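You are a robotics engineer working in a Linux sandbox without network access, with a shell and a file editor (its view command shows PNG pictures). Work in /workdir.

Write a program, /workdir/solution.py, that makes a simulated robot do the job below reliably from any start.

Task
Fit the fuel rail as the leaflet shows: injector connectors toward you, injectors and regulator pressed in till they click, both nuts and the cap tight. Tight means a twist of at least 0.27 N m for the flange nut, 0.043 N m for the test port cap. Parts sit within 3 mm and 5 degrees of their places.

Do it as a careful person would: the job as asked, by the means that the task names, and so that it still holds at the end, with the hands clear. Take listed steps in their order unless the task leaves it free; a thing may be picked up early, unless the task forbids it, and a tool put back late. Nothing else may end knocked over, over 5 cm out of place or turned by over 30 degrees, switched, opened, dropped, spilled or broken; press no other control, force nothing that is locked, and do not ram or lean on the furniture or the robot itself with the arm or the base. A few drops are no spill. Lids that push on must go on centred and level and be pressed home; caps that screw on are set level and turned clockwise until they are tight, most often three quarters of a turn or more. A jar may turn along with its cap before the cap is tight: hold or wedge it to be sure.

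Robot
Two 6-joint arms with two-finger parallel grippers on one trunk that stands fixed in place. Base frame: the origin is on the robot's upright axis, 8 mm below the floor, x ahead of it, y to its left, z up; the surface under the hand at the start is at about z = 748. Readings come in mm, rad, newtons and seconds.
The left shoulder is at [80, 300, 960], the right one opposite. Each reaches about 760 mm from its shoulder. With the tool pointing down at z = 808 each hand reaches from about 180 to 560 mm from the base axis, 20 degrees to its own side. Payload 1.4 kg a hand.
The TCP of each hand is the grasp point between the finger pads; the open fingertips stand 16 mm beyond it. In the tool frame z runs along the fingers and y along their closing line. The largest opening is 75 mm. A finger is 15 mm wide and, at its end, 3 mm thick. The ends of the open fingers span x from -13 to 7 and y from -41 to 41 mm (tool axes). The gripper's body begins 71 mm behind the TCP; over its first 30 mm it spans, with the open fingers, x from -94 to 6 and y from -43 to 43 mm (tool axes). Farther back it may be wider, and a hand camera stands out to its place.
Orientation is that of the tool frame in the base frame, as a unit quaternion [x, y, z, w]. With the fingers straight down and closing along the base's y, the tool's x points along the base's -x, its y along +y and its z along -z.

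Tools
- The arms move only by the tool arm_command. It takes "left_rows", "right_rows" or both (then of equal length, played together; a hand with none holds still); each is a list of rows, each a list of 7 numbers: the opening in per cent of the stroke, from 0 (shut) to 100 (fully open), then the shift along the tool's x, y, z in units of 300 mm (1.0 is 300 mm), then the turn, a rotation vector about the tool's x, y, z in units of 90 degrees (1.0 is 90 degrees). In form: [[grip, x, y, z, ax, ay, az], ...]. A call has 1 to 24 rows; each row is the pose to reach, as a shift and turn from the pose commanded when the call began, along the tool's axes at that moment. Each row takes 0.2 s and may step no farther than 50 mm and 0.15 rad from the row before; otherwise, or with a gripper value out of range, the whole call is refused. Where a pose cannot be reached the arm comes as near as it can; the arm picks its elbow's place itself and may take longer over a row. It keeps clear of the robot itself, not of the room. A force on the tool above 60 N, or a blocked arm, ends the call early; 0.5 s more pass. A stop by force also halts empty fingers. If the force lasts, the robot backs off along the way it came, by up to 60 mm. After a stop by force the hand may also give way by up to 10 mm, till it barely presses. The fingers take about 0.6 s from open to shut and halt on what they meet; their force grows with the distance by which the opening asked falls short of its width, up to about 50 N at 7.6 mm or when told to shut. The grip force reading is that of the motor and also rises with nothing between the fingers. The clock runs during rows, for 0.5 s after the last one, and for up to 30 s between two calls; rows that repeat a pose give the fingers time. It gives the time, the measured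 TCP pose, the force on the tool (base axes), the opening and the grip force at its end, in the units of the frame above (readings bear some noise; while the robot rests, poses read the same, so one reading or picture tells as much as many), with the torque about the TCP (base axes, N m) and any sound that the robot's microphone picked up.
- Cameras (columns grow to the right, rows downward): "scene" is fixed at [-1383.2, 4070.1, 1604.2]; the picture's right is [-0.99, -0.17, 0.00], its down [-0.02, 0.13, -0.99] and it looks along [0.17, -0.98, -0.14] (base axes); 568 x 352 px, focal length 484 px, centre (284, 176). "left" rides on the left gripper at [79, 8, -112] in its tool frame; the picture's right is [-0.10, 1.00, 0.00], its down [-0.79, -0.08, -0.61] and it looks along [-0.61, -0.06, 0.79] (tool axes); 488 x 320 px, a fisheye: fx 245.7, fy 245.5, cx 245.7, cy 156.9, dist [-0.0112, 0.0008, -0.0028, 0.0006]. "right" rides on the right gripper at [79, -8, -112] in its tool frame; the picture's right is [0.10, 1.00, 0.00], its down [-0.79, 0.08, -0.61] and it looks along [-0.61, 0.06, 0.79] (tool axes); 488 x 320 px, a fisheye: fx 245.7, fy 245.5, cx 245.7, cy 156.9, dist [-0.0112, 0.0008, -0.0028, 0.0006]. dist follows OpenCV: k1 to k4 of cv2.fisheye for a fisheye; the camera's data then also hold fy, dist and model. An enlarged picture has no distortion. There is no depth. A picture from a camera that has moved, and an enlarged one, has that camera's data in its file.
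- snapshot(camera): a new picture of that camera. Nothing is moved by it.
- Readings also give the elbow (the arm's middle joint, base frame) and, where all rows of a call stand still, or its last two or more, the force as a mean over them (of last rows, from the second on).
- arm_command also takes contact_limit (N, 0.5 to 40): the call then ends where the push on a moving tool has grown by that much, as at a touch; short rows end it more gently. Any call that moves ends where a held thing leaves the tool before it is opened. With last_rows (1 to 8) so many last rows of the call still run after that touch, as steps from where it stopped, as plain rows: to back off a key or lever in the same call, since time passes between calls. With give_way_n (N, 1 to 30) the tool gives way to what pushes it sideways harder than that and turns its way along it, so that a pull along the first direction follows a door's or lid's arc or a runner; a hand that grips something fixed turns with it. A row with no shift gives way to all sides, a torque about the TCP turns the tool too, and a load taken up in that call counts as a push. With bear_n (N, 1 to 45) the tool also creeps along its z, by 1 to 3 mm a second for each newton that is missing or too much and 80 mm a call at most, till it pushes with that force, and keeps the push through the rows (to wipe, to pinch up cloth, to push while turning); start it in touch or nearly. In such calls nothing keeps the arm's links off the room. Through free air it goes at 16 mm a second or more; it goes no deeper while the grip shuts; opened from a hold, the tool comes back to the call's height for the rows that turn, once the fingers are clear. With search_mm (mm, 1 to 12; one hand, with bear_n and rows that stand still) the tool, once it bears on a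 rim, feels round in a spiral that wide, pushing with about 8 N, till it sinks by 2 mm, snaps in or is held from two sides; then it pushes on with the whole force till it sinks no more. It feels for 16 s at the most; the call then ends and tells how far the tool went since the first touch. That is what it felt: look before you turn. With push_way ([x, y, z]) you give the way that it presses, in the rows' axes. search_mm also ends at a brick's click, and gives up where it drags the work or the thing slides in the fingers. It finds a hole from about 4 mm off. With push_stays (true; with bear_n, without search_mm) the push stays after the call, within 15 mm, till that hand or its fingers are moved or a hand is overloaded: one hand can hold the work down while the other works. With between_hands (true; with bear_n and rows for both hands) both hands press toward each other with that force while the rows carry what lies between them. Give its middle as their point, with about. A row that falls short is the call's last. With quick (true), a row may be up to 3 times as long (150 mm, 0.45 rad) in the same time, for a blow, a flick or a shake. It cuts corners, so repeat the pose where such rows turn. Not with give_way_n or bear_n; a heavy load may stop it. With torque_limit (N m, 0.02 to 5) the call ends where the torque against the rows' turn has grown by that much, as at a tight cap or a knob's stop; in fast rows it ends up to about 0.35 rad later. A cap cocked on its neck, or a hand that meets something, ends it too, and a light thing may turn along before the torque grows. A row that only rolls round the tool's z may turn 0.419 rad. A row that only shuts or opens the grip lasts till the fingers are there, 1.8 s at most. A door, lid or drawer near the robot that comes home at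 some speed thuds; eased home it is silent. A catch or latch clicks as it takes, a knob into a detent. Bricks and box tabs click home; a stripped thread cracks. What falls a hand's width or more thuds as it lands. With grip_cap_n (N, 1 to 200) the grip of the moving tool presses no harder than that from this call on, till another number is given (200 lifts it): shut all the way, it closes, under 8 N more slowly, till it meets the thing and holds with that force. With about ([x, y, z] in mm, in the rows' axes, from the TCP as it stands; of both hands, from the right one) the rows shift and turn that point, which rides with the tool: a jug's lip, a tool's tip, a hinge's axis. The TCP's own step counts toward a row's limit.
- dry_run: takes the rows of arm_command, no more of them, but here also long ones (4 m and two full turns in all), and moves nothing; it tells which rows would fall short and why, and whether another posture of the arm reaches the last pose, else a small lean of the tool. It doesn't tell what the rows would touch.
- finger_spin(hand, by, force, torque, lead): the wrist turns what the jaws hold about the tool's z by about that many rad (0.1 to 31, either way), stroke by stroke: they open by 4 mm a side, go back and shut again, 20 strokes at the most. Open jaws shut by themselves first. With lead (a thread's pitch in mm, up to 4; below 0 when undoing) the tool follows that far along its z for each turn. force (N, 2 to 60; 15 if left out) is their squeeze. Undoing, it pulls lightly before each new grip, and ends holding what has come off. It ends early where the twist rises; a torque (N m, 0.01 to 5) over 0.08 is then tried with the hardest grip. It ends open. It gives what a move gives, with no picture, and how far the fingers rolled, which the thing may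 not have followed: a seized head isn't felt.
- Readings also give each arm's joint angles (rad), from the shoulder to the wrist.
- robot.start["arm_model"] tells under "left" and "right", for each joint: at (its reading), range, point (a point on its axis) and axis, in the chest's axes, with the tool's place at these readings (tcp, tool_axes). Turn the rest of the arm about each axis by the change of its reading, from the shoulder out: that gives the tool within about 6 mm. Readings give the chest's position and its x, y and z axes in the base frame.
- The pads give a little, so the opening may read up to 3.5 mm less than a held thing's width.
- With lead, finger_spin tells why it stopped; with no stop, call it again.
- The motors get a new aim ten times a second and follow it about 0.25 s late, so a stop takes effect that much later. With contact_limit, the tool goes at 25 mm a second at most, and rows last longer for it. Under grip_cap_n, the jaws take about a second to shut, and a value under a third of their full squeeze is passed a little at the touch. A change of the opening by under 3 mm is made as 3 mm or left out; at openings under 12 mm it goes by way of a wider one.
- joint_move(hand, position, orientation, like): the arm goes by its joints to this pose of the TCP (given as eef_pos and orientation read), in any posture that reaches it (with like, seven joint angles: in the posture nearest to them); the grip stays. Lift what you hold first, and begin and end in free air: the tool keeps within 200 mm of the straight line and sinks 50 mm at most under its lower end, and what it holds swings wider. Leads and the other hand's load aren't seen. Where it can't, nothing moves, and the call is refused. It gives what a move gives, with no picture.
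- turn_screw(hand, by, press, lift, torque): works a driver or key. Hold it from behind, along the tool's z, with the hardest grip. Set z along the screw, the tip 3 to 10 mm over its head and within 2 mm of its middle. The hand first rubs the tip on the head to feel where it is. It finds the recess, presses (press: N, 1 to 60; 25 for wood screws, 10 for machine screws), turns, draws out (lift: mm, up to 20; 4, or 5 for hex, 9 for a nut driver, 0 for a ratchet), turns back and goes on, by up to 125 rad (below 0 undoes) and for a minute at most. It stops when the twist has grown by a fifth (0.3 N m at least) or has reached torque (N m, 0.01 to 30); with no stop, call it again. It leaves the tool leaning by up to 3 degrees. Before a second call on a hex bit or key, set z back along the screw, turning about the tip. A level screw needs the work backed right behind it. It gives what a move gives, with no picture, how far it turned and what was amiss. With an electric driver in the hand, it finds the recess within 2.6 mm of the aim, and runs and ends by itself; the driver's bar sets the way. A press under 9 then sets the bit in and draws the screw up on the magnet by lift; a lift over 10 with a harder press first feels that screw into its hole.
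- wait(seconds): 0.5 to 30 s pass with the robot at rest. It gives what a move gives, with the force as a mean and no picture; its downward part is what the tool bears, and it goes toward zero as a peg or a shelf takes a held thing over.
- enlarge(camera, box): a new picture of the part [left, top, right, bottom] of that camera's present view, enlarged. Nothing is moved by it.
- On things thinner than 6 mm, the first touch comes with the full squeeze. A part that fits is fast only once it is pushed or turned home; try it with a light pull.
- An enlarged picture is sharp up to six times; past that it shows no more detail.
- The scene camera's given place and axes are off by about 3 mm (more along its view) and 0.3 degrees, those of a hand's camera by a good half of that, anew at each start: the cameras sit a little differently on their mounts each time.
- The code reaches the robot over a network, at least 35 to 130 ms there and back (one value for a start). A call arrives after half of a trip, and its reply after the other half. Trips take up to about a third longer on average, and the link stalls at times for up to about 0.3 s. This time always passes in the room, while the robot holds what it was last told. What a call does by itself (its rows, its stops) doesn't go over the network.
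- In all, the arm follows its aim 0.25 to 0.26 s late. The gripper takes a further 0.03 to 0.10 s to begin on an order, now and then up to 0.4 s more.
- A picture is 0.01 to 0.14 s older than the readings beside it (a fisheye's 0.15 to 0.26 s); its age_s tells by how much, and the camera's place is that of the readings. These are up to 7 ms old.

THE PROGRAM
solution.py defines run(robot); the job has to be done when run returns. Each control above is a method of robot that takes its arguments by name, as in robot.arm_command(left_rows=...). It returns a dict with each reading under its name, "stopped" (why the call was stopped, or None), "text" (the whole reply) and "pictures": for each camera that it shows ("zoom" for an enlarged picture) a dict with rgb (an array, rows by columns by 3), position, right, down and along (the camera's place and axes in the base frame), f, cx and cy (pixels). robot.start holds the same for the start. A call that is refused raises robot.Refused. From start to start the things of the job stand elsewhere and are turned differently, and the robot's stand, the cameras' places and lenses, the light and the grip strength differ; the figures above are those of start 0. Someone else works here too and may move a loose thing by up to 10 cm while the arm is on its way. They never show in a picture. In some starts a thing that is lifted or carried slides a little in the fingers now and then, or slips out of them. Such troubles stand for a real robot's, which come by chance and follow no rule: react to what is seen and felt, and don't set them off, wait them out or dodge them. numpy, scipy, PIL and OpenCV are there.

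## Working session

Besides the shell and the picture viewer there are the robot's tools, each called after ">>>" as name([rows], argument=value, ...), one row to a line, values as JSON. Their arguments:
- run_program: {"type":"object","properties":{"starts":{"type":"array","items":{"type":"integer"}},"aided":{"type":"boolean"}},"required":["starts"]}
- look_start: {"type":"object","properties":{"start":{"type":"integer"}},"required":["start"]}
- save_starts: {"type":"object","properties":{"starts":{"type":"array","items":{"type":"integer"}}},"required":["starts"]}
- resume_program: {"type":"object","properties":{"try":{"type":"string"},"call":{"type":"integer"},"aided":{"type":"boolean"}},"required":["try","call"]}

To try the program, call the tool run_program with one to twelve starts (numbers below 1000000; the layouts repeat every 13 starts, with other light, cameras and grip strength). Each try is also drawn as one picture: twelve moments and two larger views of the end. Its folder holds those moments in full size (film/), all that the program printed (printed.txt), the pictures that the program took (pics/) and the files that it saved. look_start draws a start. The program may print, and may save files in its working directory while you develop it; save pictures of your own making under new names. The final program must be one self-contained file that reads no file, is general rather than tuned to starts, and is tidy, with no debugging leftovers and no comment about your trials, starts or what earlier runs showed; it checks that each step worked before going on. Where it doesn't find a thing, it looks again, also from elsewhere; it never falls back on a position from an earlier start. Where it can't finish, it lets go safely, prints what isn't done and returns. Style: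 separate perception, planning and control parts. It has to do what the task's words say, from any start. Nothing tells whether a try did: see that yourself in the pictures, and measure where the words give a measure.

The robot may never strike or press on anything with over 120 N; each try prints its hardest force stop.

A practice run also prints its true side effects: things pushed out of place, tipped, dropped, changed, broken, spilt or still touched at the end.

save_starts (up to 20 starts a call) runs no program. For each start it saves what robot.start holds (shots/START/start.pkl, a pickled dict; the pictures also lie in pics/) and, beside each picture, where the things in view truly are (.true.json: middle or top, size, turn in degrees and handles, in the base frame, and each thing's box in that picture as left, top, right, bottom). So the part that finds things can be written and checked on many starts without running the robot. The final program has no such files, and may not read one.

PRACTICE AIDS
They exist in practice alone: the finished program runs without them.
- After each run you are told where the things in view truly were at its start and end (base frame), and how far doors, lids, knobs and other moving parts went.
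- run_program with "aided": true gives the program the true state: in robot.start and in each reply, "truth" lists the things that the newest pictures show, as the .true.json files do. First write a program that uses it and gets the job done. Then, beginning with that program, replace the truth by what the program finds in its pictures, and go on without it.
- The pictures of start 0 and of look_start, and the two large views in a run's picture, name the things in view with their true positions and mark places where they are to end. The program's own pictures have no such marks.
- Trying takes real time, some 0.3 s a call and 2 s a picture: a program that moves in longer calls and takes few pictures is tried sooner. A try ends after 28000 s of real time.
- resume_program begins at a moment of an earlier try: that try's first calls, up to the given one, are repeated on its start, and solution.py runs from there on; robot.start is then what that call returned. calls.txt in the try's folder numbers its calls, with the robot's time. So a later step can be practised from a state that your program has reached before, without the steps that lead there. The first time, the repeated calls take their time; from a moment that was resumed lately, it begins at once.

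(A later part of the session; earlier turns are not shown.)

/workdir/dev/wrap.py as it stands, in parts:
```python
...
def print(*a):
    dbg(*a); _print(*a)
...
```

```bash
cd /workdir && cat src/j_survey.py; cat dev/ms.py; ls runs/066_start146/ runs/066_start146/pics | head -20; sed -n 635,682p runs/066_start146/calls.txt | cut -c1-150
```

```text
# =============================================================================
# The job
# =============================================================================

LANDMARKS = np.array([(0, y, BOSS_TOP + 1) for y in BOSS_Y] + [(STUD_X, y, STUD_TOP + 1) for y in STUD_Y]
                     + [(x, y, 58.5) for x in (-32, 100) for y in (-170, 0, 170)]
                     + [(-64, y, 7) for y in (-200, 0, 200)])
STOCK = {'seal block': 1, 'parts block': 1, 'stand': 1, 'leaflet': 1, 'rail': 1, 'injector': 4, 'regulator': 1}


class Station:
    """The two arms and what they know of the table: moves them about and makes them look."""

    def __init__(self, robot):
        self.arms = {side: Arm(robot, side) for side in ('left', 'right')}
        self.world = World()
        self.calibration = Calibration({side: arm.model for side, arm in self.arms.items()})
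        self.album = []

    @staticmethod
    def parking(arm):
        return np.array([0.45 * arm.kinematics.sign, 0.0, 0.0, 1.35, 0, 0])

    def other(self, arm):
        return next(other for other in self.arms.values() if other is not arm)

    def holder(self):
        return next((arm for arm in self.arms.values() if arm.load), None)

    def is_parked(self, arm):
        return travel_length(arm.q, self.parking(arm)) < 20

    def bystanders(self, arm, idle_gone=False):
        """All but the arm's own load; also the other arm, unless that is parked or, being idle, will be."""
        other = self.other(arm)
        things = self.world.without(*(each.load.part for each in (arm, other) if each.load))
        if other.load or not (idle_gone or self.is_parked(other)):
            things += [other.hand, arm_as_thing(other.model, other.q, BODY_BALLS, 25)]
        return things + ([other.held] if other.load else [])

    def router(self, arm, opening=FULL_OPENING, idle_gone=False):
        balls = hand_balls(opening)
        if arm.load:
            balls = np.vstack([hand_balls(arm.width), arm.load.part.at(arm.load.frame).balls()])
        return Router(self.world, arm.model, self.bystanders(arm, idle_gone), balls)

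    def move(self, arm, q, opening=FULL_OPENING):
        route = self.router(arm, arm.asked).route(arm.intended, q, self.router(arm, opening))
        if route is None:
            note('noway', router=self.router(arm, arm.asked), start=arm.intended, goal=q, arriving=self.router(arm, opening))  #dev
            raise Setback(f'the {arm.side} arm finds no way')
        arm.travel(route, None if arm.load else opening)
        arm.model.local = ORIGIN

    def park(self, arm):
        if not self.is_parked(arm):
            self.move(arm, self.parking(arm))

    def go(self, arm, q, opening=FULL_OPENING):
        """Takes an arm through free air, and an empty hand to the opening; an idle arm first makes way."""
        if not self.other(arm).load:
            self.park(self.other(arm))
        self.move(arm, q, opening)

    def gauge_camera(self, arm):
        views = []
        for opening in (14, 40, FULL_OPENING):
            arm.grip(opening)
            tips = carry(arm.tool, [(x, y * (opening / 2 + 14), z) for x, z in ((6, -35), (-25, 0), (6, 16))
                                    for y in (-1, 1)])
            views.append((arm.look(tips), arm.width))
        match = fit_mount(arm.model, arm.q, views)
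        note('mount', views=views, match=match, mount=arm.model.mount, side=arm.side, q=arm.q)  #dev
        return match

    def sight_manifold(self, arm):
        """Takes and returns a wide picture; if the manifold is in it, that goes into the arms' calibration."""
        pictures, known = [arm.look()], self.calibration.count(arm.side)
        self.album.append((arm, arm.q, pictures[0]))
        if known:
            marks = self.world.manifold.point(LANDMARKS)
            if np.mean(pictures[0].sees(marks) & (length(marks - pictures[0].eye) < 600)) < 0.3:
                return pictures[0]
            pictures.append(arm.look(marks, 15))
        self.calibration.sight(arm.side, arm.q, pictures)
        found = self.calibration.count(arm.side) > known  #dev
        self.world.manifold = self.calibration.manifold
        dbg('sight', arm.side, found, arm.model.errors[:6] / DEG, arm.model.errors[6:12])  #dev
        note('sight', side=arm.side, q=arm.q, pictures=pictures, found=found, sighting=self.calibration.sightings[-1:])  #dev
        return pictures[0]

    def calibrate(self, arm):
        sign = arm.kinematics.sign
        for q in ([-0.6, 0.35, -0.37, 1.4, 0, -0.3], [-0.8, 0.45, -0.5, 1.4, 0, -0.35], [-0.3, 0.25, -0.2, 1.35, 0, -0.2]):
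            arm.travel([np.array(q) * [sign, 1, 1, 1, sign, sign]])
            if self.gauge_camera(arm):
                self.sight_manifold(arm)
            if self.calibration.count(arm.side):
                break
        else:
            raise Setback('the manifold is not to be seen')
        self.world.things = [make('unknown', self.world.manifold.frame, 1.0)]
        cameras = [arm.model.camera(arm.q)]
        for _ in range(12):
            if self.calibration.count(arm.side) >= 8:
                break
            q, _ = plan_view(self.router(arm), arm.q, self.world.manifold.point(LANDMARKS), (270, 340, 420), cameras)
            self.go(arm, q)
            cameras.append(arm.model.camera(arm.q))
            self.sight_manifold(arm)
        self.park(arm)

    def pictures(self):
        for arm, q, picture in self.album:
            picture.repose(arm.model.camera(q))
        return [picture for _, _, picture in self.album]

    def view(self, points, distances, earlier=(), steepness=0.0, arms=None):
        """Takes the best placed arm to where its camera sees the points, and returns that arm."""
        options = []
        for arm in arms or self.arms.values():
            router = self.router(arm, idle_gone=True)
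            if found := plan_view(router, arm.intended, points, distances, earlier, steepness, bool(arm.load)):
                options.append((found[1] - 0.4 * self.is_parked(arm), arm, found[0]))
        if not options:
            raise Setback('there is no view of that place')
        _, arm, q = max(options, key=lambda option: option[0])
        self.go(arm, q)
        return arm

    def table_points(self, step, centre=ORIGIN, radius=np.inf):
        """A grid on what the arms can reach of the table."""
        points = level_grid((215, -700), (820, 700), step, self.world.table)
        reach = np.min([length(points - arm.kinematics.base) for arm in self.arms.values()], axis=0)
        near = (reach < 800) & (length((points - centre)[:, :2]) < radius)
        return self.world.ground(points[near & (self.world.manifold.local(points)[:, 0] < 240)])

    def cover(self, points, pictures, times, look=Arm.look):
        """Adds pictures until each point shows in so many of them, as far as that can be done."""
        things = self.world.solids()
        points = points[np.all([thing.distance(points) > 6 for thing in things], axis=0)]

        def shown(picture):
            return picture.sees(points, things) & (length(points - picture.eye) < 470)

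        counts = sum(map(shown, pictures), np.zeros(len(points), int))
        while (counts < times).any():
            left = points[counts < times]
            seed = left[np.argmax((length(left[:, None] - left) < 130).sum(axis=1))]
            patch = (length(points - seed) < 130) & (counts < times)
            earlier = [picture.camera for picture in pictures if picture.sees(seed[None], things)[0]]
            try:
                arm = self.view(points[patch][::patch.sum() // 20 + 1], (260, 330, 400), earlier, 0.5)
                pictures.append(look(arm))
                gained = shown(pictures[-1])
            except Setback:
                gained = np.zeros(len(points), bool)
            dbg('patch', seed, patch.sum(), len(left), gained[patch].sum())  #dev
            counts += gained + times * patch * (gained[patch].sum() < max(4, 0.2 * patch.sum()))

    def inspect(self, kind, spot):
        """Looks closely from several sides; the part of that kind at the spot, or None."""
        world, pictures, merit = self.world, [], 0.0
        size, least = SHAPES[kind].size.max() * world.scale, 0.73 if kind in SMALL else 0.46
        points = spot + ring_points(0.15 * size, (0, 0.1 * size), 6)
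        while len(pictures) < 2 or 0.3 < merit < max(0.62, least + 0.05) and len(pictures) < 4:
            try:
                arm = self.view(points, (220, 280, 340), [picture.camera for picture in pictures], 1.2)
            except Setback:
                break
            pictures.append(arm.look(points, 0.55 * size + 8))
            fit, merit = pose_part(kind, spot, pictures, world.scale, world.solids())
            shown = np.mean([picture.sees(fit.thing.balls()[:, :3], world.solids()) for picture in pictures])
            merit *= min(1, shown / 0.3) * world.has_space_for(world.rested(fit.thing))
            dbg('inspect', kind, spot, arm.side, 'merit %.2f match %.2f shown %.2f' % (merit, fit.match, shown), fit.count)  #dev
            note('inspect', kind=kind, spot=spot, pictures=pictures, thing=fit.thing, merit=merit, others=world.solids())  #dev
            spot = fit.thing.middle if merit > 0.6 else spot
        return world.rested(fit.thing) if merit > least else None

    def spots(self, kind, pictures, centre, radius):
        """Where a part of that kind may be, the likeliest first."""
        world = self.world
        if kind == 'injector':
            spots = green_spots(pictures, world.table, world.solids(), 4)
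            return spots[length((spots - centre)[:, :2]) < radius]
        colour, size = BLOBS[kind][0], np.array(BLOBS[kind][1:]) * world.scale
        places = self.table_points(size[0] / 4.5, centre, radius) + size[1] * Z
        guesses = []
        for spot in round_spots(pictures, places, size[0], colour, world.solids(), 9):
            views = best_views(pictures, spot[None], world.solids(), 4)
            guesses += [pose_round(kind, spot, views, world.scale, world.solids())] if views else []
        order = np.argsort([0.02 * rank - merit for rank, (_, merit) in enumerate(guesses)])
        return [guesses[index][0].thing.middle for index in order[:3]]

    def hunt(self, kind, pictures, tried, centre=ORIGIN, radius=np.inf):
        """One more part of that kind that shows in the pictures, or None."""
        for spot in self.spots(kind, pictures, centre, radius):
            if all(length(spot - other) > 15 for other in tried):
                tried.append(spot)
                if thing := self.inspect(kind, spot):
                    return thing
        return None

    def seek(self, kind, near=None):
        """Looks for a lost part round about a place, then all over the table; None if it isn't found."""
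        world, pictures, tried = self.world, [], []
        areas = [(near, 50, 2), (near, 140, 2), (near, 140, 4), (ORIGIN, np.inf, 2), (ORIGIN, np.inf, 4)]
        for centre, radius, times in areas[3 * (near is None):]:
            self.cover(self.table_points(25, centre, radius) + 16 * Z, pictures, times)
            if kind == 'rail':
                part = find_standing(kind, pictures, world.manifold, world.solids())
            else:
                part = pictures and self.hunt(kind, pictures, tried, centre, radius)
            if part:
                return part
        return None

    def survey(self):
        """Finds all that is on the table, with more pictures for as long as something is missing."""
        self.cover(self.table_points(25) + 16 * Z, self.pictures(), 1, self.sight_manifold)
        world, pictures = self.world, self.pictures()
        for times in (0, 2, 3, 5):
            self.cover(self.table_points(25) + 16 * Z, pictures, times)
            for kind in ('seal block', 'parts block', 'rail', 'stand', 'leaflet'):
                if not world.of_kind(kind):
                    others = [world.manifold] + world.of_kind('seal block', 'parts block')
                    thing = find_standing(kind, pictures, world.manifold, others)
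                    world.things += [thing, *load_of(thing)] if thing else []
            if world.of_kind('stand') and world.of_kind('leaflet'):
                world.of_kind('unknown')[0].frame = world.manifold.frame @ pose((150, 0, -90))
            tried = []
            while len(world.of_kind('injector')) < 4 and (thing := self.hunt('injector', pictures, tried)):
                world.things.append(thing)
            for block in world.of_kind('parts block'):
                upright = make('regulator', pose(block.point(REGULATOR_HOLE - SPIGOT * Z)), world.scale)
                views = best_views(pictures, upright.middle[None], world.solids(), 5)
                if not world.of_kind('regulator') and views and settle([upright], views, world.solids())[1] > 0.4:
                    world.things += filter(None, [self.inspect('regulator', upright.middle)])
            if not world.of_kind('regulator'):
                world.things += filter(None, [self.hunt('regulator', pictures, [])])
            missing = [kind for kind, count in STOCK.items() if len(world.of_kind(kind)) < count]
            dbg('missing', missing, len(pictures))  #dev
            if not missing:
                break
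        self.album = []
        world.things = world.solids()[1:]
        world.stake_out()
"""ms.py RUN cols scale [from to] : overlays of measure notes"""
exec(open('/workdir/dev/vt.py').read())
R=Run(sys.argv[1]); lo,hi=(int(sys.argv[4]),int(sys.argv[5])) if len(sys.argv)>5 else (0,10**9)
sel=[int(x) for x in sys.argv[4].split(',')] if len(sys.argv)==5 else None
ims=[];lab=[];sc=float(sys.argv[3])
for e in R.log:
    c=e['call']
    if e['name'] in('snapshot','enlarge') and lo<=c<=hi and (sel is None or c in sel):
        im=cv2.resize(R.rgb(c),None,fx=sc,fy=sc,interpolation=cv2.INTER_AREA)
        im=(255*(im/255.)**float(os.environ.get('G',.7))).astype(np.uint8); L=str(c)
        for n in R.tagged('measure'):
            if n['picture'].call==c and not os.environ.get('RAW'):
                L+=' %s %.2f'%(n['fit'].kind[:4],n['match'])
                for u,v in EdgeTrace(n['picture'],n['fit'],n['others'],7/sc).pixels: cv2.circle(im,(int(((u+.5)*sc-.5)*16),int(((v+.5)*sc-.5)*16)),12,(255,0,0) if n['fit'].kind!='manifold' else (0,80,255),-1,cv2.LINE_AA,4)
        ims.append(im); lab.append(L)
sheet(ims,int(sys.argv[2]),1,lab,flip=True)
runs/066_start146/:
calls.txt
dbg.txt
film
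film.png
log.pkl
pics
printed.txt
solution.py
state_137.pkl
state_154.pkl
state_312.pkl
state_576.pkl
state_629.pkl
state_816.pkl

runs/066_start146/pics:
000_left.json
000_left.png
000_right.json
635 1411.1 s arm_command
636 1412.3 s arm_command
637 1414.7 s arm_command
638 1414.8 s enlarge
639 1418.7 s arm_command
640 1420.1 s arm_command
641 1422.6 s arm_command
642 1425.2 s arm_command
643 1425.3 s enlarge
644 1430.8 s arm_command
645 1430.8 s snapshot
646 1434.4 s arm_command
647 1437.4 s arm_command
648 1437.5 s snapshot
649 1445.1 s arm_command
650 1445.2 s snapshot
651 1449.5 s arm_command
652 1449.5 s snapshot
653 1454.1 s arm_command
654 1454.1 s snapshot
655 1458.1 s arm_command
656 1461.5 s arm_command
657 1461.5 s snapshot
658 1466.5 s arm_command
659 1470.6 s arm_command
660 1470.7 s snapshot
661 1480.5 s arm_command
662 1480.5 s enlarge
663 1484.5 s arm_command
664 1484.6 s enlarge
665 1487.3 s arm_command
666 1489.9 s arm_command
667 1492.3 s arm_command
668 1492.4 s enlarge
669 1496.5 s arm_command
670 1496.6 s enlarge
671 1500.5 s arm_command
672 1500.5 s enlarge
673 1504.3 s arm_command
674 1505.9 s arm_command
675 1508.2 s arm_command
676 1508.3 s enlarge
677 1511.8 s arm_command
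678 1516.3 s arm_command
679 1520.1 s arm_command
680 1523.8 s arm_command
681 1523.9 s enlarge
682 1528.2 s arm_command
```

```bash
cd /workdir && python3 dev/ms.py 066_start146 4 0.55 632,638,643,648,662,668,676,689 && python3 -c "
from PIL import Image; print(Image.open('pics/a.png').size)"
```

```text
(1072, 536)
```

View /workdir/pics/a.png

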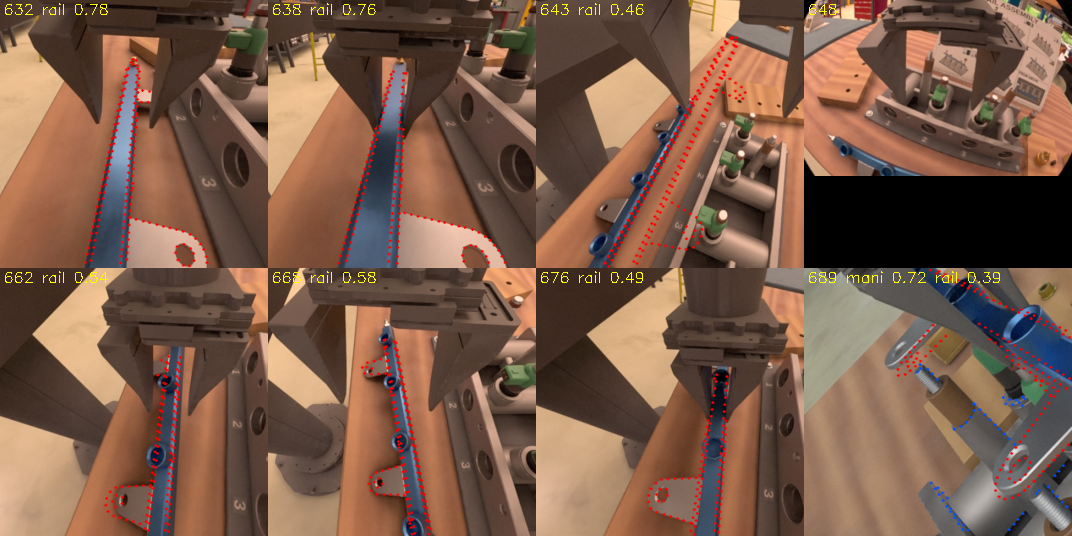

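```bash
cd /workdir && for d in runs/05[0-9]_* runs/06[0-6]_*; do [ -f $d/dbg.txt ] || continue; awk -v d=${d##*/} '/ plan /{k=$3} /SETBACK.*left the tool/{printf "%s:%s%s ", d, k, $1}' $d/dbg.txt; done; echo; ls -d runs/05[0-9]_* runs/06[0-6]_* | wc -l; ls runs | cut -c1-3 | uniq -c | tr '\n' ' '
```

```text
051_start29:nut[875] 052_start40:injector[315] 052_start41:nut[681] 052_start41:nut[777] 052_start46:nut[1004] 052_start48:injector[141] 052_start50:injector[380] 052_start51:injector[378] 055_start65:nut[939] 055_start65:nut[1204] 055_start66:nut[696] 055_start66:nut[847] 055_start67:injector[562] 055_start67:nut[809] 055_start67:nut[990] 055_start68:nut[948] 055_start71:nut[793] 055_start73:nut[1058] 055_start75:seal[132] 055_start75:nut[640] 056_start78:seal[264] 056_start78:seal[385] 056_start79:seal[397] 056_start79:seal[407] 056_start79:seal[527] 056_start79:seal[537] 056_start80:injector[375] 056_start80:nut[923] 056_start81:nut[766] 056_start82:nut[898] 056_start82:nut[927] 056_start82:nut[1062] 056_start85:nut[1088] 056_start85:nut[1253] 056_start85:regulator[1522] 058_start91:nut[964] 058_start93:seal[194] 058_start93:seal[319] 060_start110:seal[426] 060_start111:seal[358] 060_start116:seal[187] 061_start118:injector[270] 061_start118:nut[927] 061_start123:seal[211] 062_start130:seal[637] 062_start131:seal[279] 062_start133:nut[744] 064_start134:injector[605] 064_start134:nut[910] 064_start135:rail[1182] 064_start136:seal[215] 064_start136:seal[254] 064_start139:injector[465] 064_start140:regulator[1133] 064_start141:seal[319] 065_start136:seal[157] 066_start144:injector[544] 066_start146:seal[252] 066_start146:rail[639] 066_start147:regulator[1424] 
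124
      1 002       1 003       1 004       1 005       4 007       9 008       1 009       1 010       1 011       1 012       1 013       1 014       1 015       1 016       1 017       1 018       4 019       2 020      11 021       9 022       2 023       2 024      12 025       1 026       1 027       1 028       1 029       1 030       1 031       1 032       1 033       1 034       1 035       1 036       1 037       1 038       1 039       1 040       4 041       4 042       1 043       1 044       1 045       1 046       1 047      12 048       1 049       1 050       1 051      12 052       4 053       4 054      12 055      12 056       1 057      12 058      12 059       8 060       9 061       9 062       1 063       9 064       8 065       9 066 
```

```bash
cd /workdir && cat src/h_grasping.py
```

```text
# Points of the pad, in the tool frame, that may be laid on a part's axis.
FRONT_CORNER, PAD_TIP, BACK_CORNER = (3.3, 0, 12.5), (1, 0, 12.5), (-2.8, 0, 12.3)
PAD_MIDDLE, PAD_DEEP = (0, 0, 10), (-2, 0, 5)
BACK_OFF, HOVER, LIFT = 40.0, 14.0, 24.0
STICK_TILT = 25 * DEG    # of the hand to the driver, for reaching over the manifold
SIDE_GAPS = (9.0, 6.0, 3.5)
ROUND = ('seal', 'spacer', 'nut', 'cap', 'regulator')
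THREADED, SMALL, LONG = ('nut', 'cap'), ('seal', 'spacer', 'nut', 'cap'), ('rail', 'driver')


def pinches(kind):
    """Rows of place, axes (y along the closing line), width, pad points, greatest tilt and cost."""
    level, edge = np.eye(3), (FRONT_CORNER, PAD_TIP, BACK_CORNER)
    return {
        'seal': [(9.0 * Z, level, 23.8, None, 50, 0)],
        'nut': [(7.8 * Z, level, 14.0, None, 50, 0)],
        'cap': [(12 * Z, level, 14.4, None, 90, 0)],
        'spacer': [(18 * Z, level, 19.0, None, 90, 0)],
        'regulator': [(35.8 * Z, level, 34.2, None, 100, 0), (27.5 * Z, level, 39.6, (PAD_MIDDLE, PAD_DEEP), 150, 0.3),
                      (5.5 * Z, level, 12.8, edge, 180, 0.8)],
        'injector': [(z * Z, level, 22.4, (FRONT_CORNER, PAD_MIDDLE, BACK_CORNER), 165, cost)
                     for z, cost in ((25, 0.15), (31, 0.05), (40, 0), (51, 0.1))]
        + [((-8.65, 0, 47.8), rot(2, np.pi / 2), 39.7, (PAD_MIDDLE, PAD_DEEP), 100, 0.1),
           (72 * Z, level, 15.6, (PAD_TIP,), 90, 2.5), (11 * Z, level, 12.8, edge, 180, 0.6),
           ((-21, 0, 47.8), rot(0, np.pi / 2), 13.8, edge, 180, 0.5), ((-21, 0, 47.8), level, 19.2, edge, 180, 0.3)],
        'rail': [((0, y, 24.5), rot(2, np.pi / 2), 21.5, (PAD_MIDDLE if 30 < abs(y) < 60 else PAD_DEEP,), 70, abs(y) / 70)
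                 for y in (-62, -45, -28, -15, 0, 15, 28, 45, 62)]
        + [((0, y, 24.5), rot(1, lean * DEG) @ rot(2, np.pi / 2), 24.3, (PAD_MIDDLE,), 70, 0.95)
           for y in (-20, 0, 20) for lean in (-45, 45)],
        'driver': [(115 * Z, rot(2, flat * np.pi / 3), 26.8, (PAD_MIDDLE,), 50, 0) for flat in range(3)],
    }[kind]


def tilted_grip(place, axes, pad, tilt, turns):
    """Tool poses that lay a pad point on a place, tilted about the closing line and turned about z."""
    pad = (1 + 3.3 * np.clip(np.sin(tilt), -1, 0.7), 0, 12.5) if pad is None else pad
    return pose(place, axes @ rot(2, turns) @ rot(1, np.pi - tilt)) @ pose(-np.array(pad))


class Grips:
    """The ways to hold a part: poses of the tool in its frame, [way, turn about a round part's axis]."""

    TURNS = np.arange(0, 360, 15) * DEG

    def __init__(self, tools, widths, costs):
        self.tools, self.widths, self.costs = np.array(tools), np.array(widths), np.array(costs)

    @staticmethod
    @lru_cache(maxsize=None)
    def of(kind, scale):
        part, rows = make(kind, np.eye(4), scale), []
        for place, axes, width, pads, most, cost in pinches(kind):
            turns = Grips.TURNS if length(place[:2]) == 0 and kind not in LONG else np.array([0, np.pi])
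            fingers = hand_balls(width * scale + np.array([3, 12, 21])).reshape(-1, 4)
            for tilt in np.arange(-most, most + 1, 15 if most > 100 else 10 if most > 50 else 5) * DEG:
                for pad in pads or [None]:
                    tools = tilted_grip(scale * np.array(place), axes, pad, tilt, turns)
                    balls = placed(tools, fingers)
                    gaps = (part.distance(balls[..., :3].reshape(-1, 3)).reshape(len(tools), -1) - fingers[:, 3]).min(axis=1)
                    fault = cost + 0.15 * (pad in (FRONT_CORNER, BACK_CORNER)) + (kind == 'driver') * abs(tilt - STICK_TILT)
                    ways = [tools][:int(gaps.min() > 1.3)] if kind in ROUND else tools[gaps > 1.3, None]
                    rows += [(way, width * scale, fault) for way in ways]
        return Grips(*zip(*rows))

    def with_held(self, tool, width, firm):
        """These ways and, as the last one, that in which the part is being held."""
        way = pose(axes=rot(2, Grips.TURNS[:self.tools.shape[1]])) @ tool
        return Grips([*self.tools, way], [*self.widths, width], [*self.costs, 0 if firm else 1])


def padded_hand(opening):
    """The bulk of the hand, with more to spare the farther from the fingertips."""
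    balls = hand_balls(opening)
    balls[..., 3] += 0.045 * (16 - balls[..., 2])
    return balls


def reach_cost(margin):
    return np.where(margin < JOINT_MARGIN, np.inf, 4 * np.maximum(0.2 - margin, 0))


def opened(tools, gap):
    """The poses for fingers that stand off by gap: drawn back so that the lower one keeps its height."""
    back = gap * np.minimum(np.abs(tools[..., 2, 1]) / np.maximum(-tools[..., 2, 2], 0.1), 1.2)
    return tools @ pose(-np.multiply.outer(back, Z))


def rate_stances(world, model, tools, widths, things, lift):
    """The cost of each tool pose, with its way in along the fingers and its way up, and its best opening."""
    def room_at(stops, rows, opening):
        room = np.full(len(rows), 6.0)
        for stop in stops:
            free = room > 0
            balls = arm_balls(model, model.solve(stop[rows[free]])[0], padded_hand(opening[free]))
            room[free] = np.minimum(room[free], world.clearance(balls, things, 6))
        return room

    backed, lifted = tools @ pose(-BACK_OFF * Z), shifted(tools, lift * Z)
    base = reach_cost(model.solve(np.stack([tools, backed, lifted]))[1].min(axis=0)) + world.wariness(tools)
    rows = np.flatnonzero(np.isfinite(base) & (place_of(backed)[:, 0] > 200))
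    shut = room_at([tools, shifted(tools, lift / 2 * Z), lifted], rows, widths[rows])
    rows, shut = rows[shut > 0.3], shut[shut > 0.3]
    costs, openings = np.full(len(tools), np.inf), np.zeros(len(tools))
    for gap, squeeze in zip(SIDE_GAPS, (0, 0.15, 0.5)):
        stops = [opened(tools, gap), tools @ pose(-BACK_OFF / 2 * Z), backed]
        room = np.minimum(shut, room_at(stops, rows, widths[rows] + 2 * gap))
        cost = base[rows] + squeeze + np.where(room > 0.3, 0.3 * np.maximum(3 - room, 0), np.inf)
        better = cost < costs[rows]
        costs[rows[better]], openings[rows[better]] = cost[better], widths[rows[better]] + 2 * gap
        again = room < np.minimum(shut, 3)
        rows, shut = rows[again], shut[again]
    return costs, openings


def evolve(merit, low, high, rounds=6):
    """The best row of parameters between the bounds that a random search finds, with its merit."""
    random, span = np.random.default_rng(0), np.subtract(high, low)
    rows = random.uniform(low, high, (12000, len(span)))
    for size in 0.06 * 0.7 ** np.arange(rounds):
        best = rows[np.argsort(-merit(rows))[:20]]
        rows = np.clip(np.vstack([best, random.normal(np.repeat(best, 25, axis=0), size * span)]), low, high)
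    merits = merit(rows)
    return rows[merits.argmax()], merits.max()


class Snatch:
    """The best use of one pinch on a part in a narrow place; the fingers may come in askew and turn the part."""

    def __init__(self, world, model, part, pinch):
        self.world, self.model, self.part = world, model, part
        self.place, self.axes, width, _, most, self.cost = pinch
        self.width = width * part.scale
        row, self.merit = evolve(self._merits, (-3, -np.pi, -most * DEG, -2.8, 10, -0.6, 3),
                                 (3, np.pi, most * DEG, 3.3, 15, 0.6, 12))
        (self.take_grip,), (self.held_grip,) = self._grips(row[None])
        self.opening = self.width + 2 * row[-1]

    def _grips(self, rows):
        along, turn, tilt, pad_x, pad_z, skew, _ = rows.T
        turn = turn if length(self.place[:2]) == 0 else np.pi * (turn > 0)
        frames = pose(self.part.scale * (self.place + np.outer(along, Z)), self.axes @ rot(2, turn))
        hands = pose(axes=rot(1, np.pi - tilt)) @ pose(-np.outer(pad_x, X) - np.outer(pad_z, Z))
        return frames @ pose(axes=rot(0, skew)) @ hands, frames @ hands

    def _own_gap(self, tools, openings):
        balls = placed(tools, hand_balls(openings)[..., :-len(BODY_BALLS), :])
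        return (self.part.distance(balls[..., :3].reshape(-1, 3), 20).reshape(balls.shape[:2]) - balls[..., 3]).min(axis=1)

    def _merits(self, rows):
        takes, holds = (self.part.frame @ grips for grips in self._grips(rows))
        stops = np.stack([opened(takes, rows[:, -1]), takes @ pose(-BACK_OFF / 2 * Z), takes, shifted(takes, LIFT * Z),
                          takes @ pose(-BACK_OFF * Z)])
        q, margins = self.model.solve(stops)
        merits = margins.min(axis=0) - 1000
        fair = np.flatnonzero((margins.min(axis=0) > 0.8 * JOINT_MARGIN) & (axis_of(takes)[:, 2] < 0))[:900]
        if len(fair):
            *_, pad_z, skew, gap = rows[fair].T
            openings = self.width + 2 * np.outer((1, 1, 0, 0), gap)
            balls = arm_balls(self.model, q[:4, fair], padded_hand(openings))
            room = self.world.clearance(balls, self.world.without(self.part), 3).min(axis=0)
            astride = self._own_gap(stops[0, fair], openings[0])
            lack = np.minimum([room, astride - 2, self._own_gap(holds[fair], self.width + 3) - 1], 0).sum(axis=0)
            merits[fair] = (0.6 * room + 0.3 * np.minimum(astride, 4) - 4 * skew ** 2 - 0.2 * np.maximum(pad_z - 12.5, 0)
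                            - self.cost + 8 * lack - self.world.wariness(takes[fair]))
        return merits


def press_stance(world, model, start, spot, opening, things):
    """The cost, the tool pose and the point of the tool for pressing down on a spot with the fingertips."""
    tilts = np.arange(-30, 61, 10) * DEG
    tips = np.repeat([(1 + 5 * np.sign(tilt), 0, 16) for tilt in tilts], 24, axis=0)
    tools = np.concatenate([tilted_grip(spot, np.eye(3), tip, tilt, np.arange(24) * np.pi / 12)
                            for tilt, tip in zip(tilts, tips[::24])])
    q, margins = model.solve(np.stack([tools, shifted(tools, 10 * Z), tools @ pose(-BACK_OFF * Z)]))
    room = world.clearance(arm_balls(model, q, padded_hand(opening)), things, 8).min(axis=0)
    costs = (reach_cost(margins.min(axis=0)) + np.where(room > 1, 0.1 * (8 - room), np.inf)
             + 0.5 * model.kinematics.sag(q[0]) + travel_length(start, q[0]) / 2000 + world.wariness(tools))
    return costs.min(), tools[costs.argmin()], tips[costs.argmin()]


class Crank:
    """A hand's swing about an upright thread: the tool's first pose from the part's foot, and the clockwise span."""

    ANGLES = np.arange(48) * 7.5 * DEG

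    def __init__(self, world, model, part, seat, held=None):
        """Begins with the held grip, if one is given; else with the grip that allows the widest swing."""
        self.width = pinches(part.kind)[0][2] * part.scale
        self.opening = self.width + 13
        grips = Grips.of(part.kind, round(part.scale, 3)).tools[:, :1] if held is None else held[None, None]
        tools = pose(axes=rot(2, -self.ANGLES)) @ grips
        stops = [shifted(tools, part.place), shifted(tools, part.place) @ pose(-BACK_OFF / 2 * Z)]
        stops += [shifted(tools, place_of(seat.frame))] * (held is None)
        q, margins = model.solve(np.stack(stops))
        room = world.clearance(arm_balls(model, q, padded_hand(self.opening)), world.without(part), 4).min(axis=0)
        ease = np.minimum((margins.min(axis=0) - JOINT_MARGIN) / 0.15, room / 4)
        ease = np.minimum.accumulate([np.roll(ease, -steps, axis=1) for steps in range(17)], axis=0)
        spans = self.ANGLES[(ease[1:] > 0).sum(axis=0)]
        merits = spans + 0.3 * np.clip(ease[[0, 8]], 0, 1).mean(axis=0) - 0.5 * axis_of(tools)[..., 2]
        best = np.unravel_index(merits.argmax() if held is None else 0, merits.shape)
        self.grip, self.span, self.merit = tools[best], spans[best], merits[best]

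    def tools(self, foot, angles=0.0, lead=0.0):
        """The tool's poses at these angles, going down by lead for each turn."""
        return pose(foot - np.multiply.outer(angles * lead / (2 * np.pi), Z), rot(2, -angles)) @ self.grip


def lying_injector(side):
    """The pose of an injector that lies on one side with its middle over the origin."""
    return pose((-40, 0, 11.2), rot(1, np.pi / 2) @ rot(2, side * 93 * DEG))


def flat_spots(world, part, radius):
    """Free, level places between and on the things."""
    others, spots = world.without(part), level_grid((260, -600), (620, 600), 12, 0)
    spots = world.ground(spots[world.over_table(spots, 25)])
    rims = world.ground((spots[:, None] + ring_points(radius, [0], 8)).reshape(-1, 3)).reshape(len(spots), 8, 3)
    spots = spots[(np.abs(rims[..., 2] - spots[:, 2:]).max(axis=1) < 1.5) & (world.manifold.distance(spots) > 3)]
    room = np.min([thing.distance(spots + 30 * Z, 100) for thing in others if 'block' not in thing.kind], axis=0)
    for block in world.of_kind('seal block', 'parts block'):
        bumps = [thing.place for thing in load_of(block)]
        holes = block.point(INJECTOR_HOLES if block.kind == 'seal block' else [REGULATOR_HOLE])
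        room = np.minimum(room, length(spots[:, None] - np.vstack([bumps, holes] if radius < 30 else bumps)).min(axis=1) + 8)
    spots, room = spots[room > radius + 18], room[room > radius + 18]
    return spots[summits(spots, np.minimum(room, radius + 50) / 150 + 3 - length(spots[:, :2] - (360, 0)) / 300, 85, 12)]


class Berth:
    """A pose at which a part may be set down, at a fee; it goes by depth into or onto its host."""

    def __init__(self, frame, fee=0.0, host=None, depth=0.0):
        self.frame, self.fee, self.host, self.depth = frame, fee, host, depth

    @property
    def mouth(self):
        return place_of(self.frame) + self.depth * Z

    def holds(self, part):
        """Whether the part is in this berth, however far it is turned or pushed home."""
        offset = part.place - place_of(self.frame)
        return self.depth > 0 and length(offset[:2]) < 5 and -5 < offset[2] < self.depth and axis_of(part.frame)[2] > 0.94


def stations(world, part, seat):
    """Berths at which a part may be put down to be taken up anew."""
    scale, yaws = world.scale, pose(axes=rot(2, np.arange(12) * np.pi / 6))

    def lying(rests, fee):
        return [Berth(pose(spot) @ yaw @ pose(scale * place_of(rest), axes_of(rest)), fee)
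                for spot in flat_spots(world, part, 34) for rest in rests for yaw in yaws]

    def empty(place):
        return all(length((thing.place - place)[:2]) > 25 for thing in world.of_kind(part.kind) if thing is not part)

    if part.kind == 'injector':
        holes = [(block, block.point(hole - NOZZLE * Z), 0.9) for block in world.of_kind('seal block')
                 for hole in INJECTOR_HOLES]
        holes += [(world.manifold, place, 0.4 if length(place - place_of(seat.frame)) > 5 else -0.4)
                  for place in world.manifold.point(SEATS['injector'])]
        return lying([lying_injector(side) for side in (-1, 1)], 0.1) + [
            Berth(pose(place) @ yaw, fee, host, seat.depth) for host, place, fee in holes if empty(place) for yaw in yaws]
    if part.kind == 'regulator':
        return lying([pose((-27.5, 0, 19.8), rot(1, np.pi / 2))], 1.0) + [
            Berth(pose(block.point(REGULATOR_HOLE - SPIGOT * Z)), 0.3, block, seat.depth)
            for block in world.of_kind('parts block')]
    if part.kind == 'rail':
        turns = pose(axes=rot(2, np.array([0, 160, 170, 180, 190, 200]) * DEG))
        frames = (shifted(part.frame, level_grid((-105, -60), (75, 60), 15, 0))[:, None] @ turns).reshape(-1, 4, 4)
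        cups, bulk = (placed(frames, scale * points) for points in (np.outer(BOSS_Y, Y), part.shape.balls[:, :3]))
        room = np.min([thing.distance(bulk.reshape(-1, 3)) for thing in world.without(part)], axis=0).reshape(len(frames), -1)
        merits = (np.minimum(room.min(axis=1), 45) - 17) * world.over_table(cups).all(axis=1)
        return [Berth(frame, 0.5) for frame in frames[summits(cups.reshape(len(frames), -1), merits, 70, 30)]]
    return [Berth(pose(spot) @ yaw, 0.1) for spot in flat_spots(world, part, 15) for yaw in yaws[:1 + (part.kind == 'nut')]]


class Hop:
    """One arm takes a part up in one grip and sets it down at a berth."""

    def __init__(self, side, width, firm, take, put, berth, held_grip=None):
        self.side, self.width, self.firm, self.berth = side, width, firm, berth
        (self.take_grip, self.take_opening), (self.put_grip, self.put_opening) = take, put
        self.held_grip = self.take_grip if held_grip is None else held_grip


class Relay:
    """Finds the cheapest chain of hops that brings a part to one of some berths, the goals.

    Costs are first guessed from reach alone, and worked out only for the places of the best chain.
    """

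    def __init__(self, world, models, part, goals, held=None):
        """held: the side, the tool's pose in the part's frame, the width and firmness, if the part is in a hand."""
        self.world, self.models, self.part, self.goals = world, models, part, goals
        self.grips = Grips.of(part.kind, round(part.scale, 3))
        if held:
            self.grips = self.grips.with_held(*held[1:])
        self.berths, self.rated = [], {}
        self.costs = {side: np.zeros((0, len(self.grips.costs))) for side in models}
        self._add([Berth(part.frame, depth=10), *goals])
        for side in models if held else ():
            self.costs[side][0], self.rated[side, 0] = np.inf, np.zeros((2, len(self.grips.costs)), int)
            self.costs[side][0, -1] = 0 if side == held[0] else np.inf

    def _guess(self, side, frame):
        tools = frame @ self.grips.tools
        costs = np.full(tools.shape[:2], np.inf)
        fair = (axis_of(tools)[..., 2] < 0.1) & (length(place_of(tools) - self.models[side].kinematics.base) < 790)
        fair[fair] = (placed(tools[fair], BODY_BALLS) @ [0, 0, 1, -1]).min(axis=-1) > self.world.table + 5
        tilt = angle_between(axis_of(tools[fair]), -Z)
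        costs[fair] = (reach_cost(self.models[side].solve(tools[fair])[1]) + 0.3 * tilt ** 2
                       + 0.6 * np.abs(axis_of(tools[fair], 1)[:, 2]))
        return costs

    def _add(self, berths):
        self.berths += berths
        for side, costs in self.costs.items():
            self.costs[side] = np.vstack([costs] + [self._guess(side, berth.frame).min(axis=1) for berth in berths])

    def _rate(self, side, place):
        frame, model = self.berths[place].frame, self.models[side]
        costs = self._guess(side, frame)
        openings = np.zeros(costs.shape)
        ways, turns = np.nonzero(np.isfinite(costs))
        tools = frame @ self.grips.tools[ways, turns]
        exact, openings[ways, turns] = rate_stances(self.world, model, tools, self.grips.widths[ways],
                                                    self.world.without(self.part), self.berths[place].depth + HOVER)
        q, margins = model.solve(tools)
        pressed = place == 1 and self.part.kind in ('injector', 'regulator')
        costs[ways, turns] += exact - reach_cost(margins) + 0.2 * pressed * model.kinematics.sag(q)
        if self.part.kind == 'nut' and place == 0:
            costs[:, np.arange(len(Grips.TURNS)) % 4 > 0] = np.inf
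        if self.part.kind in THREADED and place == 1:
            stroke = np.cumprod([np.roll(costs, turns, axis=1) < 1.5 for turns in range(1, 9)], axis=0)
            costs += np.tensordot([0.6, 0.4, 0.3, 0.2, 0.05, 0.05, 0.05, 0.05], 1 - stroke, 1)
        best = costs.argmin(axis=1)
        self.costs[side][place] = costs.min(axis=1)
        self.rated[side, place] = best, openings[np.arange(len(best)), best]

    def _chain(self):
        """The cheapest chain by the present costs, as rows of side, way, place and next place."""
        fees = np.array([berth.fee for berth in self.berths])
        to_go = np.full(len(fees), np.inf)
        to_go[1:1 + len(self.goals)] = 0
        steps = {}
        for _ in range(5):
            for side, costs in self.costs.items():
                onward = costs + (to_go + fees)[:, None]
                onward[0] = np.inf
                goals = onward.argmin(axis=0)
                total = 1 + costs + onward.min(axis=0) + self.grips.costs
                ways, least = total.argmin(axis=1), total.min(axis=1)
                for place in np.flatnonzero(least < to_go):
                    to_go[place], steps[place] = least[place], (side, ways[place], place, goals[ways[place]])
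        chain = [steps[0]] if 0 in steps else []
        while chain and chain[-1][3] in steps:
            chain.append(steps[chain[-1][3]])
        return to_go[0], chain

    def _search(self):
        while True:
            cost, chain = self._chain()
            unrated = [(side, place) for side, _, *places in chain for place in places if (side, place) not in self.rated]
            if not unrated:
                return cost, chain
            self._rate(*min(unrated, key=lambda pair: pair[1]))

    def _stance(self, side, way, place):
        turns, openings = self.rated[side, place]
        return self.grips.tools[way, turns[way]], openings[way]

    def taking_cost(self):
        for side in self.models:
            self._rate(side, 0)
        return min((costs[0] + self.grips.costs).min() for costs in self.costs.values())

    def plan(self, good_enough=2.2):
        """The cost and the hops; none if there is no chain."""
        cost, chain = self._search()
        if cost > good_enough and len(self.goals) == 1 and self.part.kind != 'driver':
            self._add(stations(self.world, self.part, self.berths[1]))
            cost, chain = self._search()
        return cost, [Hop(side, self.grips.widths[way], self.grips.costs[way] < 1, self._stance(side, way, place),
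                          self._stance(side, way, goal), self.berths[goal])
                      for side, way, place, goal in chain]


def plan_hops(world, models, part, goals, held=None):
    """The cost and the hops of the best chain.

    Where no common grip will do, it begins with a snatch, or is only a snatch that has no grip for setting down.
    """
    cost, hops = Relay(world, models, part, goals, held).plan()
    if held or part.kind in LONG or hops and hops[0].firm:
        return cost, hops
    snatches = [(side, Snatch(world, model, part, pinch)) for side, model in models.items() for pinch in pinches(part.kind)
                if length(part.middle - model.kinematics.base) < 800]
    least = 0 if hops else -2.5
    for side, snatch in sorted(snatches, key=lambda option: -option[1].merit)[:4]:
        dbg('  snatch', side, '%.1f w%.0f' % (snatch.merit, snatch.width / part.scale), length(difference(snatch.take_grip, snatch.held_grip)[3:]) // DEG)  #dev
        if snatch.merit > least:
            take, firm = (snatch.take_grip, snatch.opening), snatch.cost < 1
            onward_cost, onward = Relay(world, models, part, goals, (side, snatch.held_grip, snatch.width, firm)).plan()
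            if onward:
                onward[0].take_grip, onward[0].take_opening = take
                return onward_cost, onward
            hops = hops or [Hop(side, snatch.width, firm, take, (None, None), Berth(part.frame), snatch.held_grip)]
    return cost, hops


def pointing(azimuth, tilt, roll):
    """The axes of a tool that is tilted from straight down toward an azimuth."""
    return rot(2, azimuth) @ rot(1, np.pi - tilt) @ rot(2, roll)


def unloading_stance(world, model, part, frame, opening):
    """A tool pose that has a part, held at that frame, as low as can be over a free spot; None if there is none."""
    spots, held = flat_spots(world, part, 34), part.at(frame)
    balls = np.vstack([padded_hand(opening), held.balls()])

    def stances(rows):
        tools = pose(axes=pointing(*rows.T[1:])) @ pose(-held.middle)
        heights = 2 - (placed(tools, balls) @ [0, 0, 1, -1]).min(axis=-1)
        return shifted(tools, spots[rows[:, 0].astype(int)] + np.outer(heights, Z)), heights

    def merits(rows):
        tools, heights = stances(rows)
        q, margins = model.solve(np.stack([tools, shifted(tools, HOVER * Z), tools @ pose(-BACK_OFF * Z)]))
        fair = margins.min(axis=0) > JOINT_MARGIN
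        fair[fair] = world.clearance(arm_balls(model, q[:, fair], balls), world.without(part), 3).min(axis=0) > 1
        return 1000 * fair - heights

    row, merit = evolve(merits, (0, -2, 0, -2), (len(spots) - 0.01, 2, 1.4, 2)) if len(spots) else (None, 0)
    return stances(row[None])[0][0] if merit > 0 else None


def ways_out(world, models, part, drift):
    """Straight shifts, with their merits, after which a hand can take a part, however it has turned on the way.

    The part isn't one of the world's things; drift is the way that it has come, and shouldn't go back.
    """
    def ease(shift):
        turns = pose(part.middle + shift, rot(2, np.arange(4) * np.pi / 2 - heading(axis_of(part.frame))))
        return np.mean([Relay(world, models, part.at(frame), []).taking_cost() < 2
                        for frame in turns @ shifted(part.frame, -part.middle)])

    middle, shifts = world.ground(part.middle[None])[0] + 3 * Z, np.arange(0, 401, 10)[:, None, None] * ring_points(1, [0], 72)
    gaps = np.min([thing.distance(middle + shifts.reshape(-1, 3)) for thing in world.solids()], axis=0).reshape(-1, 72)
    free = (np.minimum.accumulate(gaps) > np.clip(gaps[0] - 3, 1, 16)) & (gaps > 26)
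    off_edge = world.over_table(middle + shifts, 15) | ((middle + shifts)[..., 0] > 350)
    shifts = shifts[free & off_edge & (length(shifts) > 15)]
    shifts = shifts[summits(shifts, 500 - length(shifts), 24, 90)]
    eases = np.array([ease(shift) for shift in shifts])
    merits = (eases > 0) * (10 + 6 * eases - length(shifts) / 80 - 4 * (shifts @ drift < 0))
    return [(shifts[index], merits[index]) for index in summits(shifts, merits, 70, 5)]


class Shove:
    """The best straight push by the nose of the held driver that takes a part some way along a shift."""

    def __init__(self, world, model, frame, part, shift):
        """frame is the driver's pose in the tool frame; the world holds neither the driver nor the part."""
        self.world, self.model, self.part, self.shift = world, model, part, shift
        centre = np.average(part.balls()[:, :3], axis=0, weights=part.balls()[:, 3] ** 3)
        self.floor, self.travel = world.ground(centre[None])[0], np.clip(length(shift) + 12, 30, 65)
        heights = np.arange(DRIVER_NOSE / 2, 110, 8)
        radii = np.interp(heights, (12, 24, 52, 60), (DRIVER_NOSE, 12, 11, 21))
        self.stick = placed(frame, world.scale * (np.outer(heights, [0, 0, 1, 0]) + np.outer(radii, [0, 0, 0, 1])))
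        row, self.merit = evolve(self._merits, (-1.7, 0, -2.1, -0.7, -12, 20, 3.5), (1.7, 1.4, 2.1, 0.7, 12, 65, 11), 9)
        self.stops = self._tools(row[None])[:, 0] @ frame
        self.outcome = self.travel * unit(place_of(self.stops[3] - self.stops[1]))

    def _tools(self, rows):
        """Tool poses above the start, at the start, halfway, at the end and above it."""
        swerve, aside, back, height = rows.T[3:, :, None]
        way = rot(2, swerve[:, 0]) @ unit(self.shift)
        start = self.floor + aside * np.cross(Z, way) - back * way + (height + self.stick[0, 3]) * Z
        run = (self.travel + 7) * way
        noses = np.stack([start + 36 * Z, start, start + run / 2, start + run, start + run - 8 * way + 36 * Z])
        return shifted(pose(axes=pointing(*rows.T[:3])) @ pose(-self.stick[0, :3]), noses)

    def _merits(self, rows):
        tools = self._tools(rows)
        q, margins = self.model.solve(tools)
        merits = margins.min(axis=0) - 1000
        fair = np.flatnonzero(margins.min(axis=0) > JOINT_MARGIN)[:900]
        if len(fair):
            swerve, aside, back, height = rows[fair].T[3:]
            balls = arm_balls(self.model, q[:, fair], np.vstack([padded_hand(27) + [0, 0, 0, 4], self.stick]))
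            room = self.world.clearance(balls, self.world.without(), 4).min(axis=0)
            gap = self.world.clearance(placed(tools[:2, fair], self.stick) + [0, 0, 9, 0], [
                self.part.at(shifted(self.part.frame, 9 * Z))], 7).min(axis=0)
            merits[fair] = (room + 0.5 * gap + 8 * np.minimum([room - 1, gap - 3], 0).sum(axis=0) - 3 * swerve ** 2
                            - 0.2 * np.abs(aside) - 0.04 * back - 0.25 * height - reach_cost(margins[:, fair].min(axis=0)))
        return merits


def plan_shove(world, models, side, driver, frame, part, drift):
    """The first push of the best way out that the driver, held at that frame, can follow to its end; or None."""
    world, options = copy(world), []
    world.things = world.without(part, driver)[1:]
    for shift, merit in ways_out(world, models, part, drift):
        rest = min(length(shift), 35) * unit(shift)
        first, last = (Shove(world, models[side], frame, part.at(shifted(part.frame, shift - way)), way) for way in (shift, rest))
        dbg('  way', shift, '%.1f %.1f %.1f' % (merit, first.merit, last.merit))  #dev
        if first.merit > -3:
            options.append((merit + min(first.merit - 3, 0) + np.clip(last.merit - 4.5, -8, 0), first))
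        if first.merit > 2 and last.merit > 4:
            break
    return max(options, key=lambda option: option[0])[1] if options else None
```

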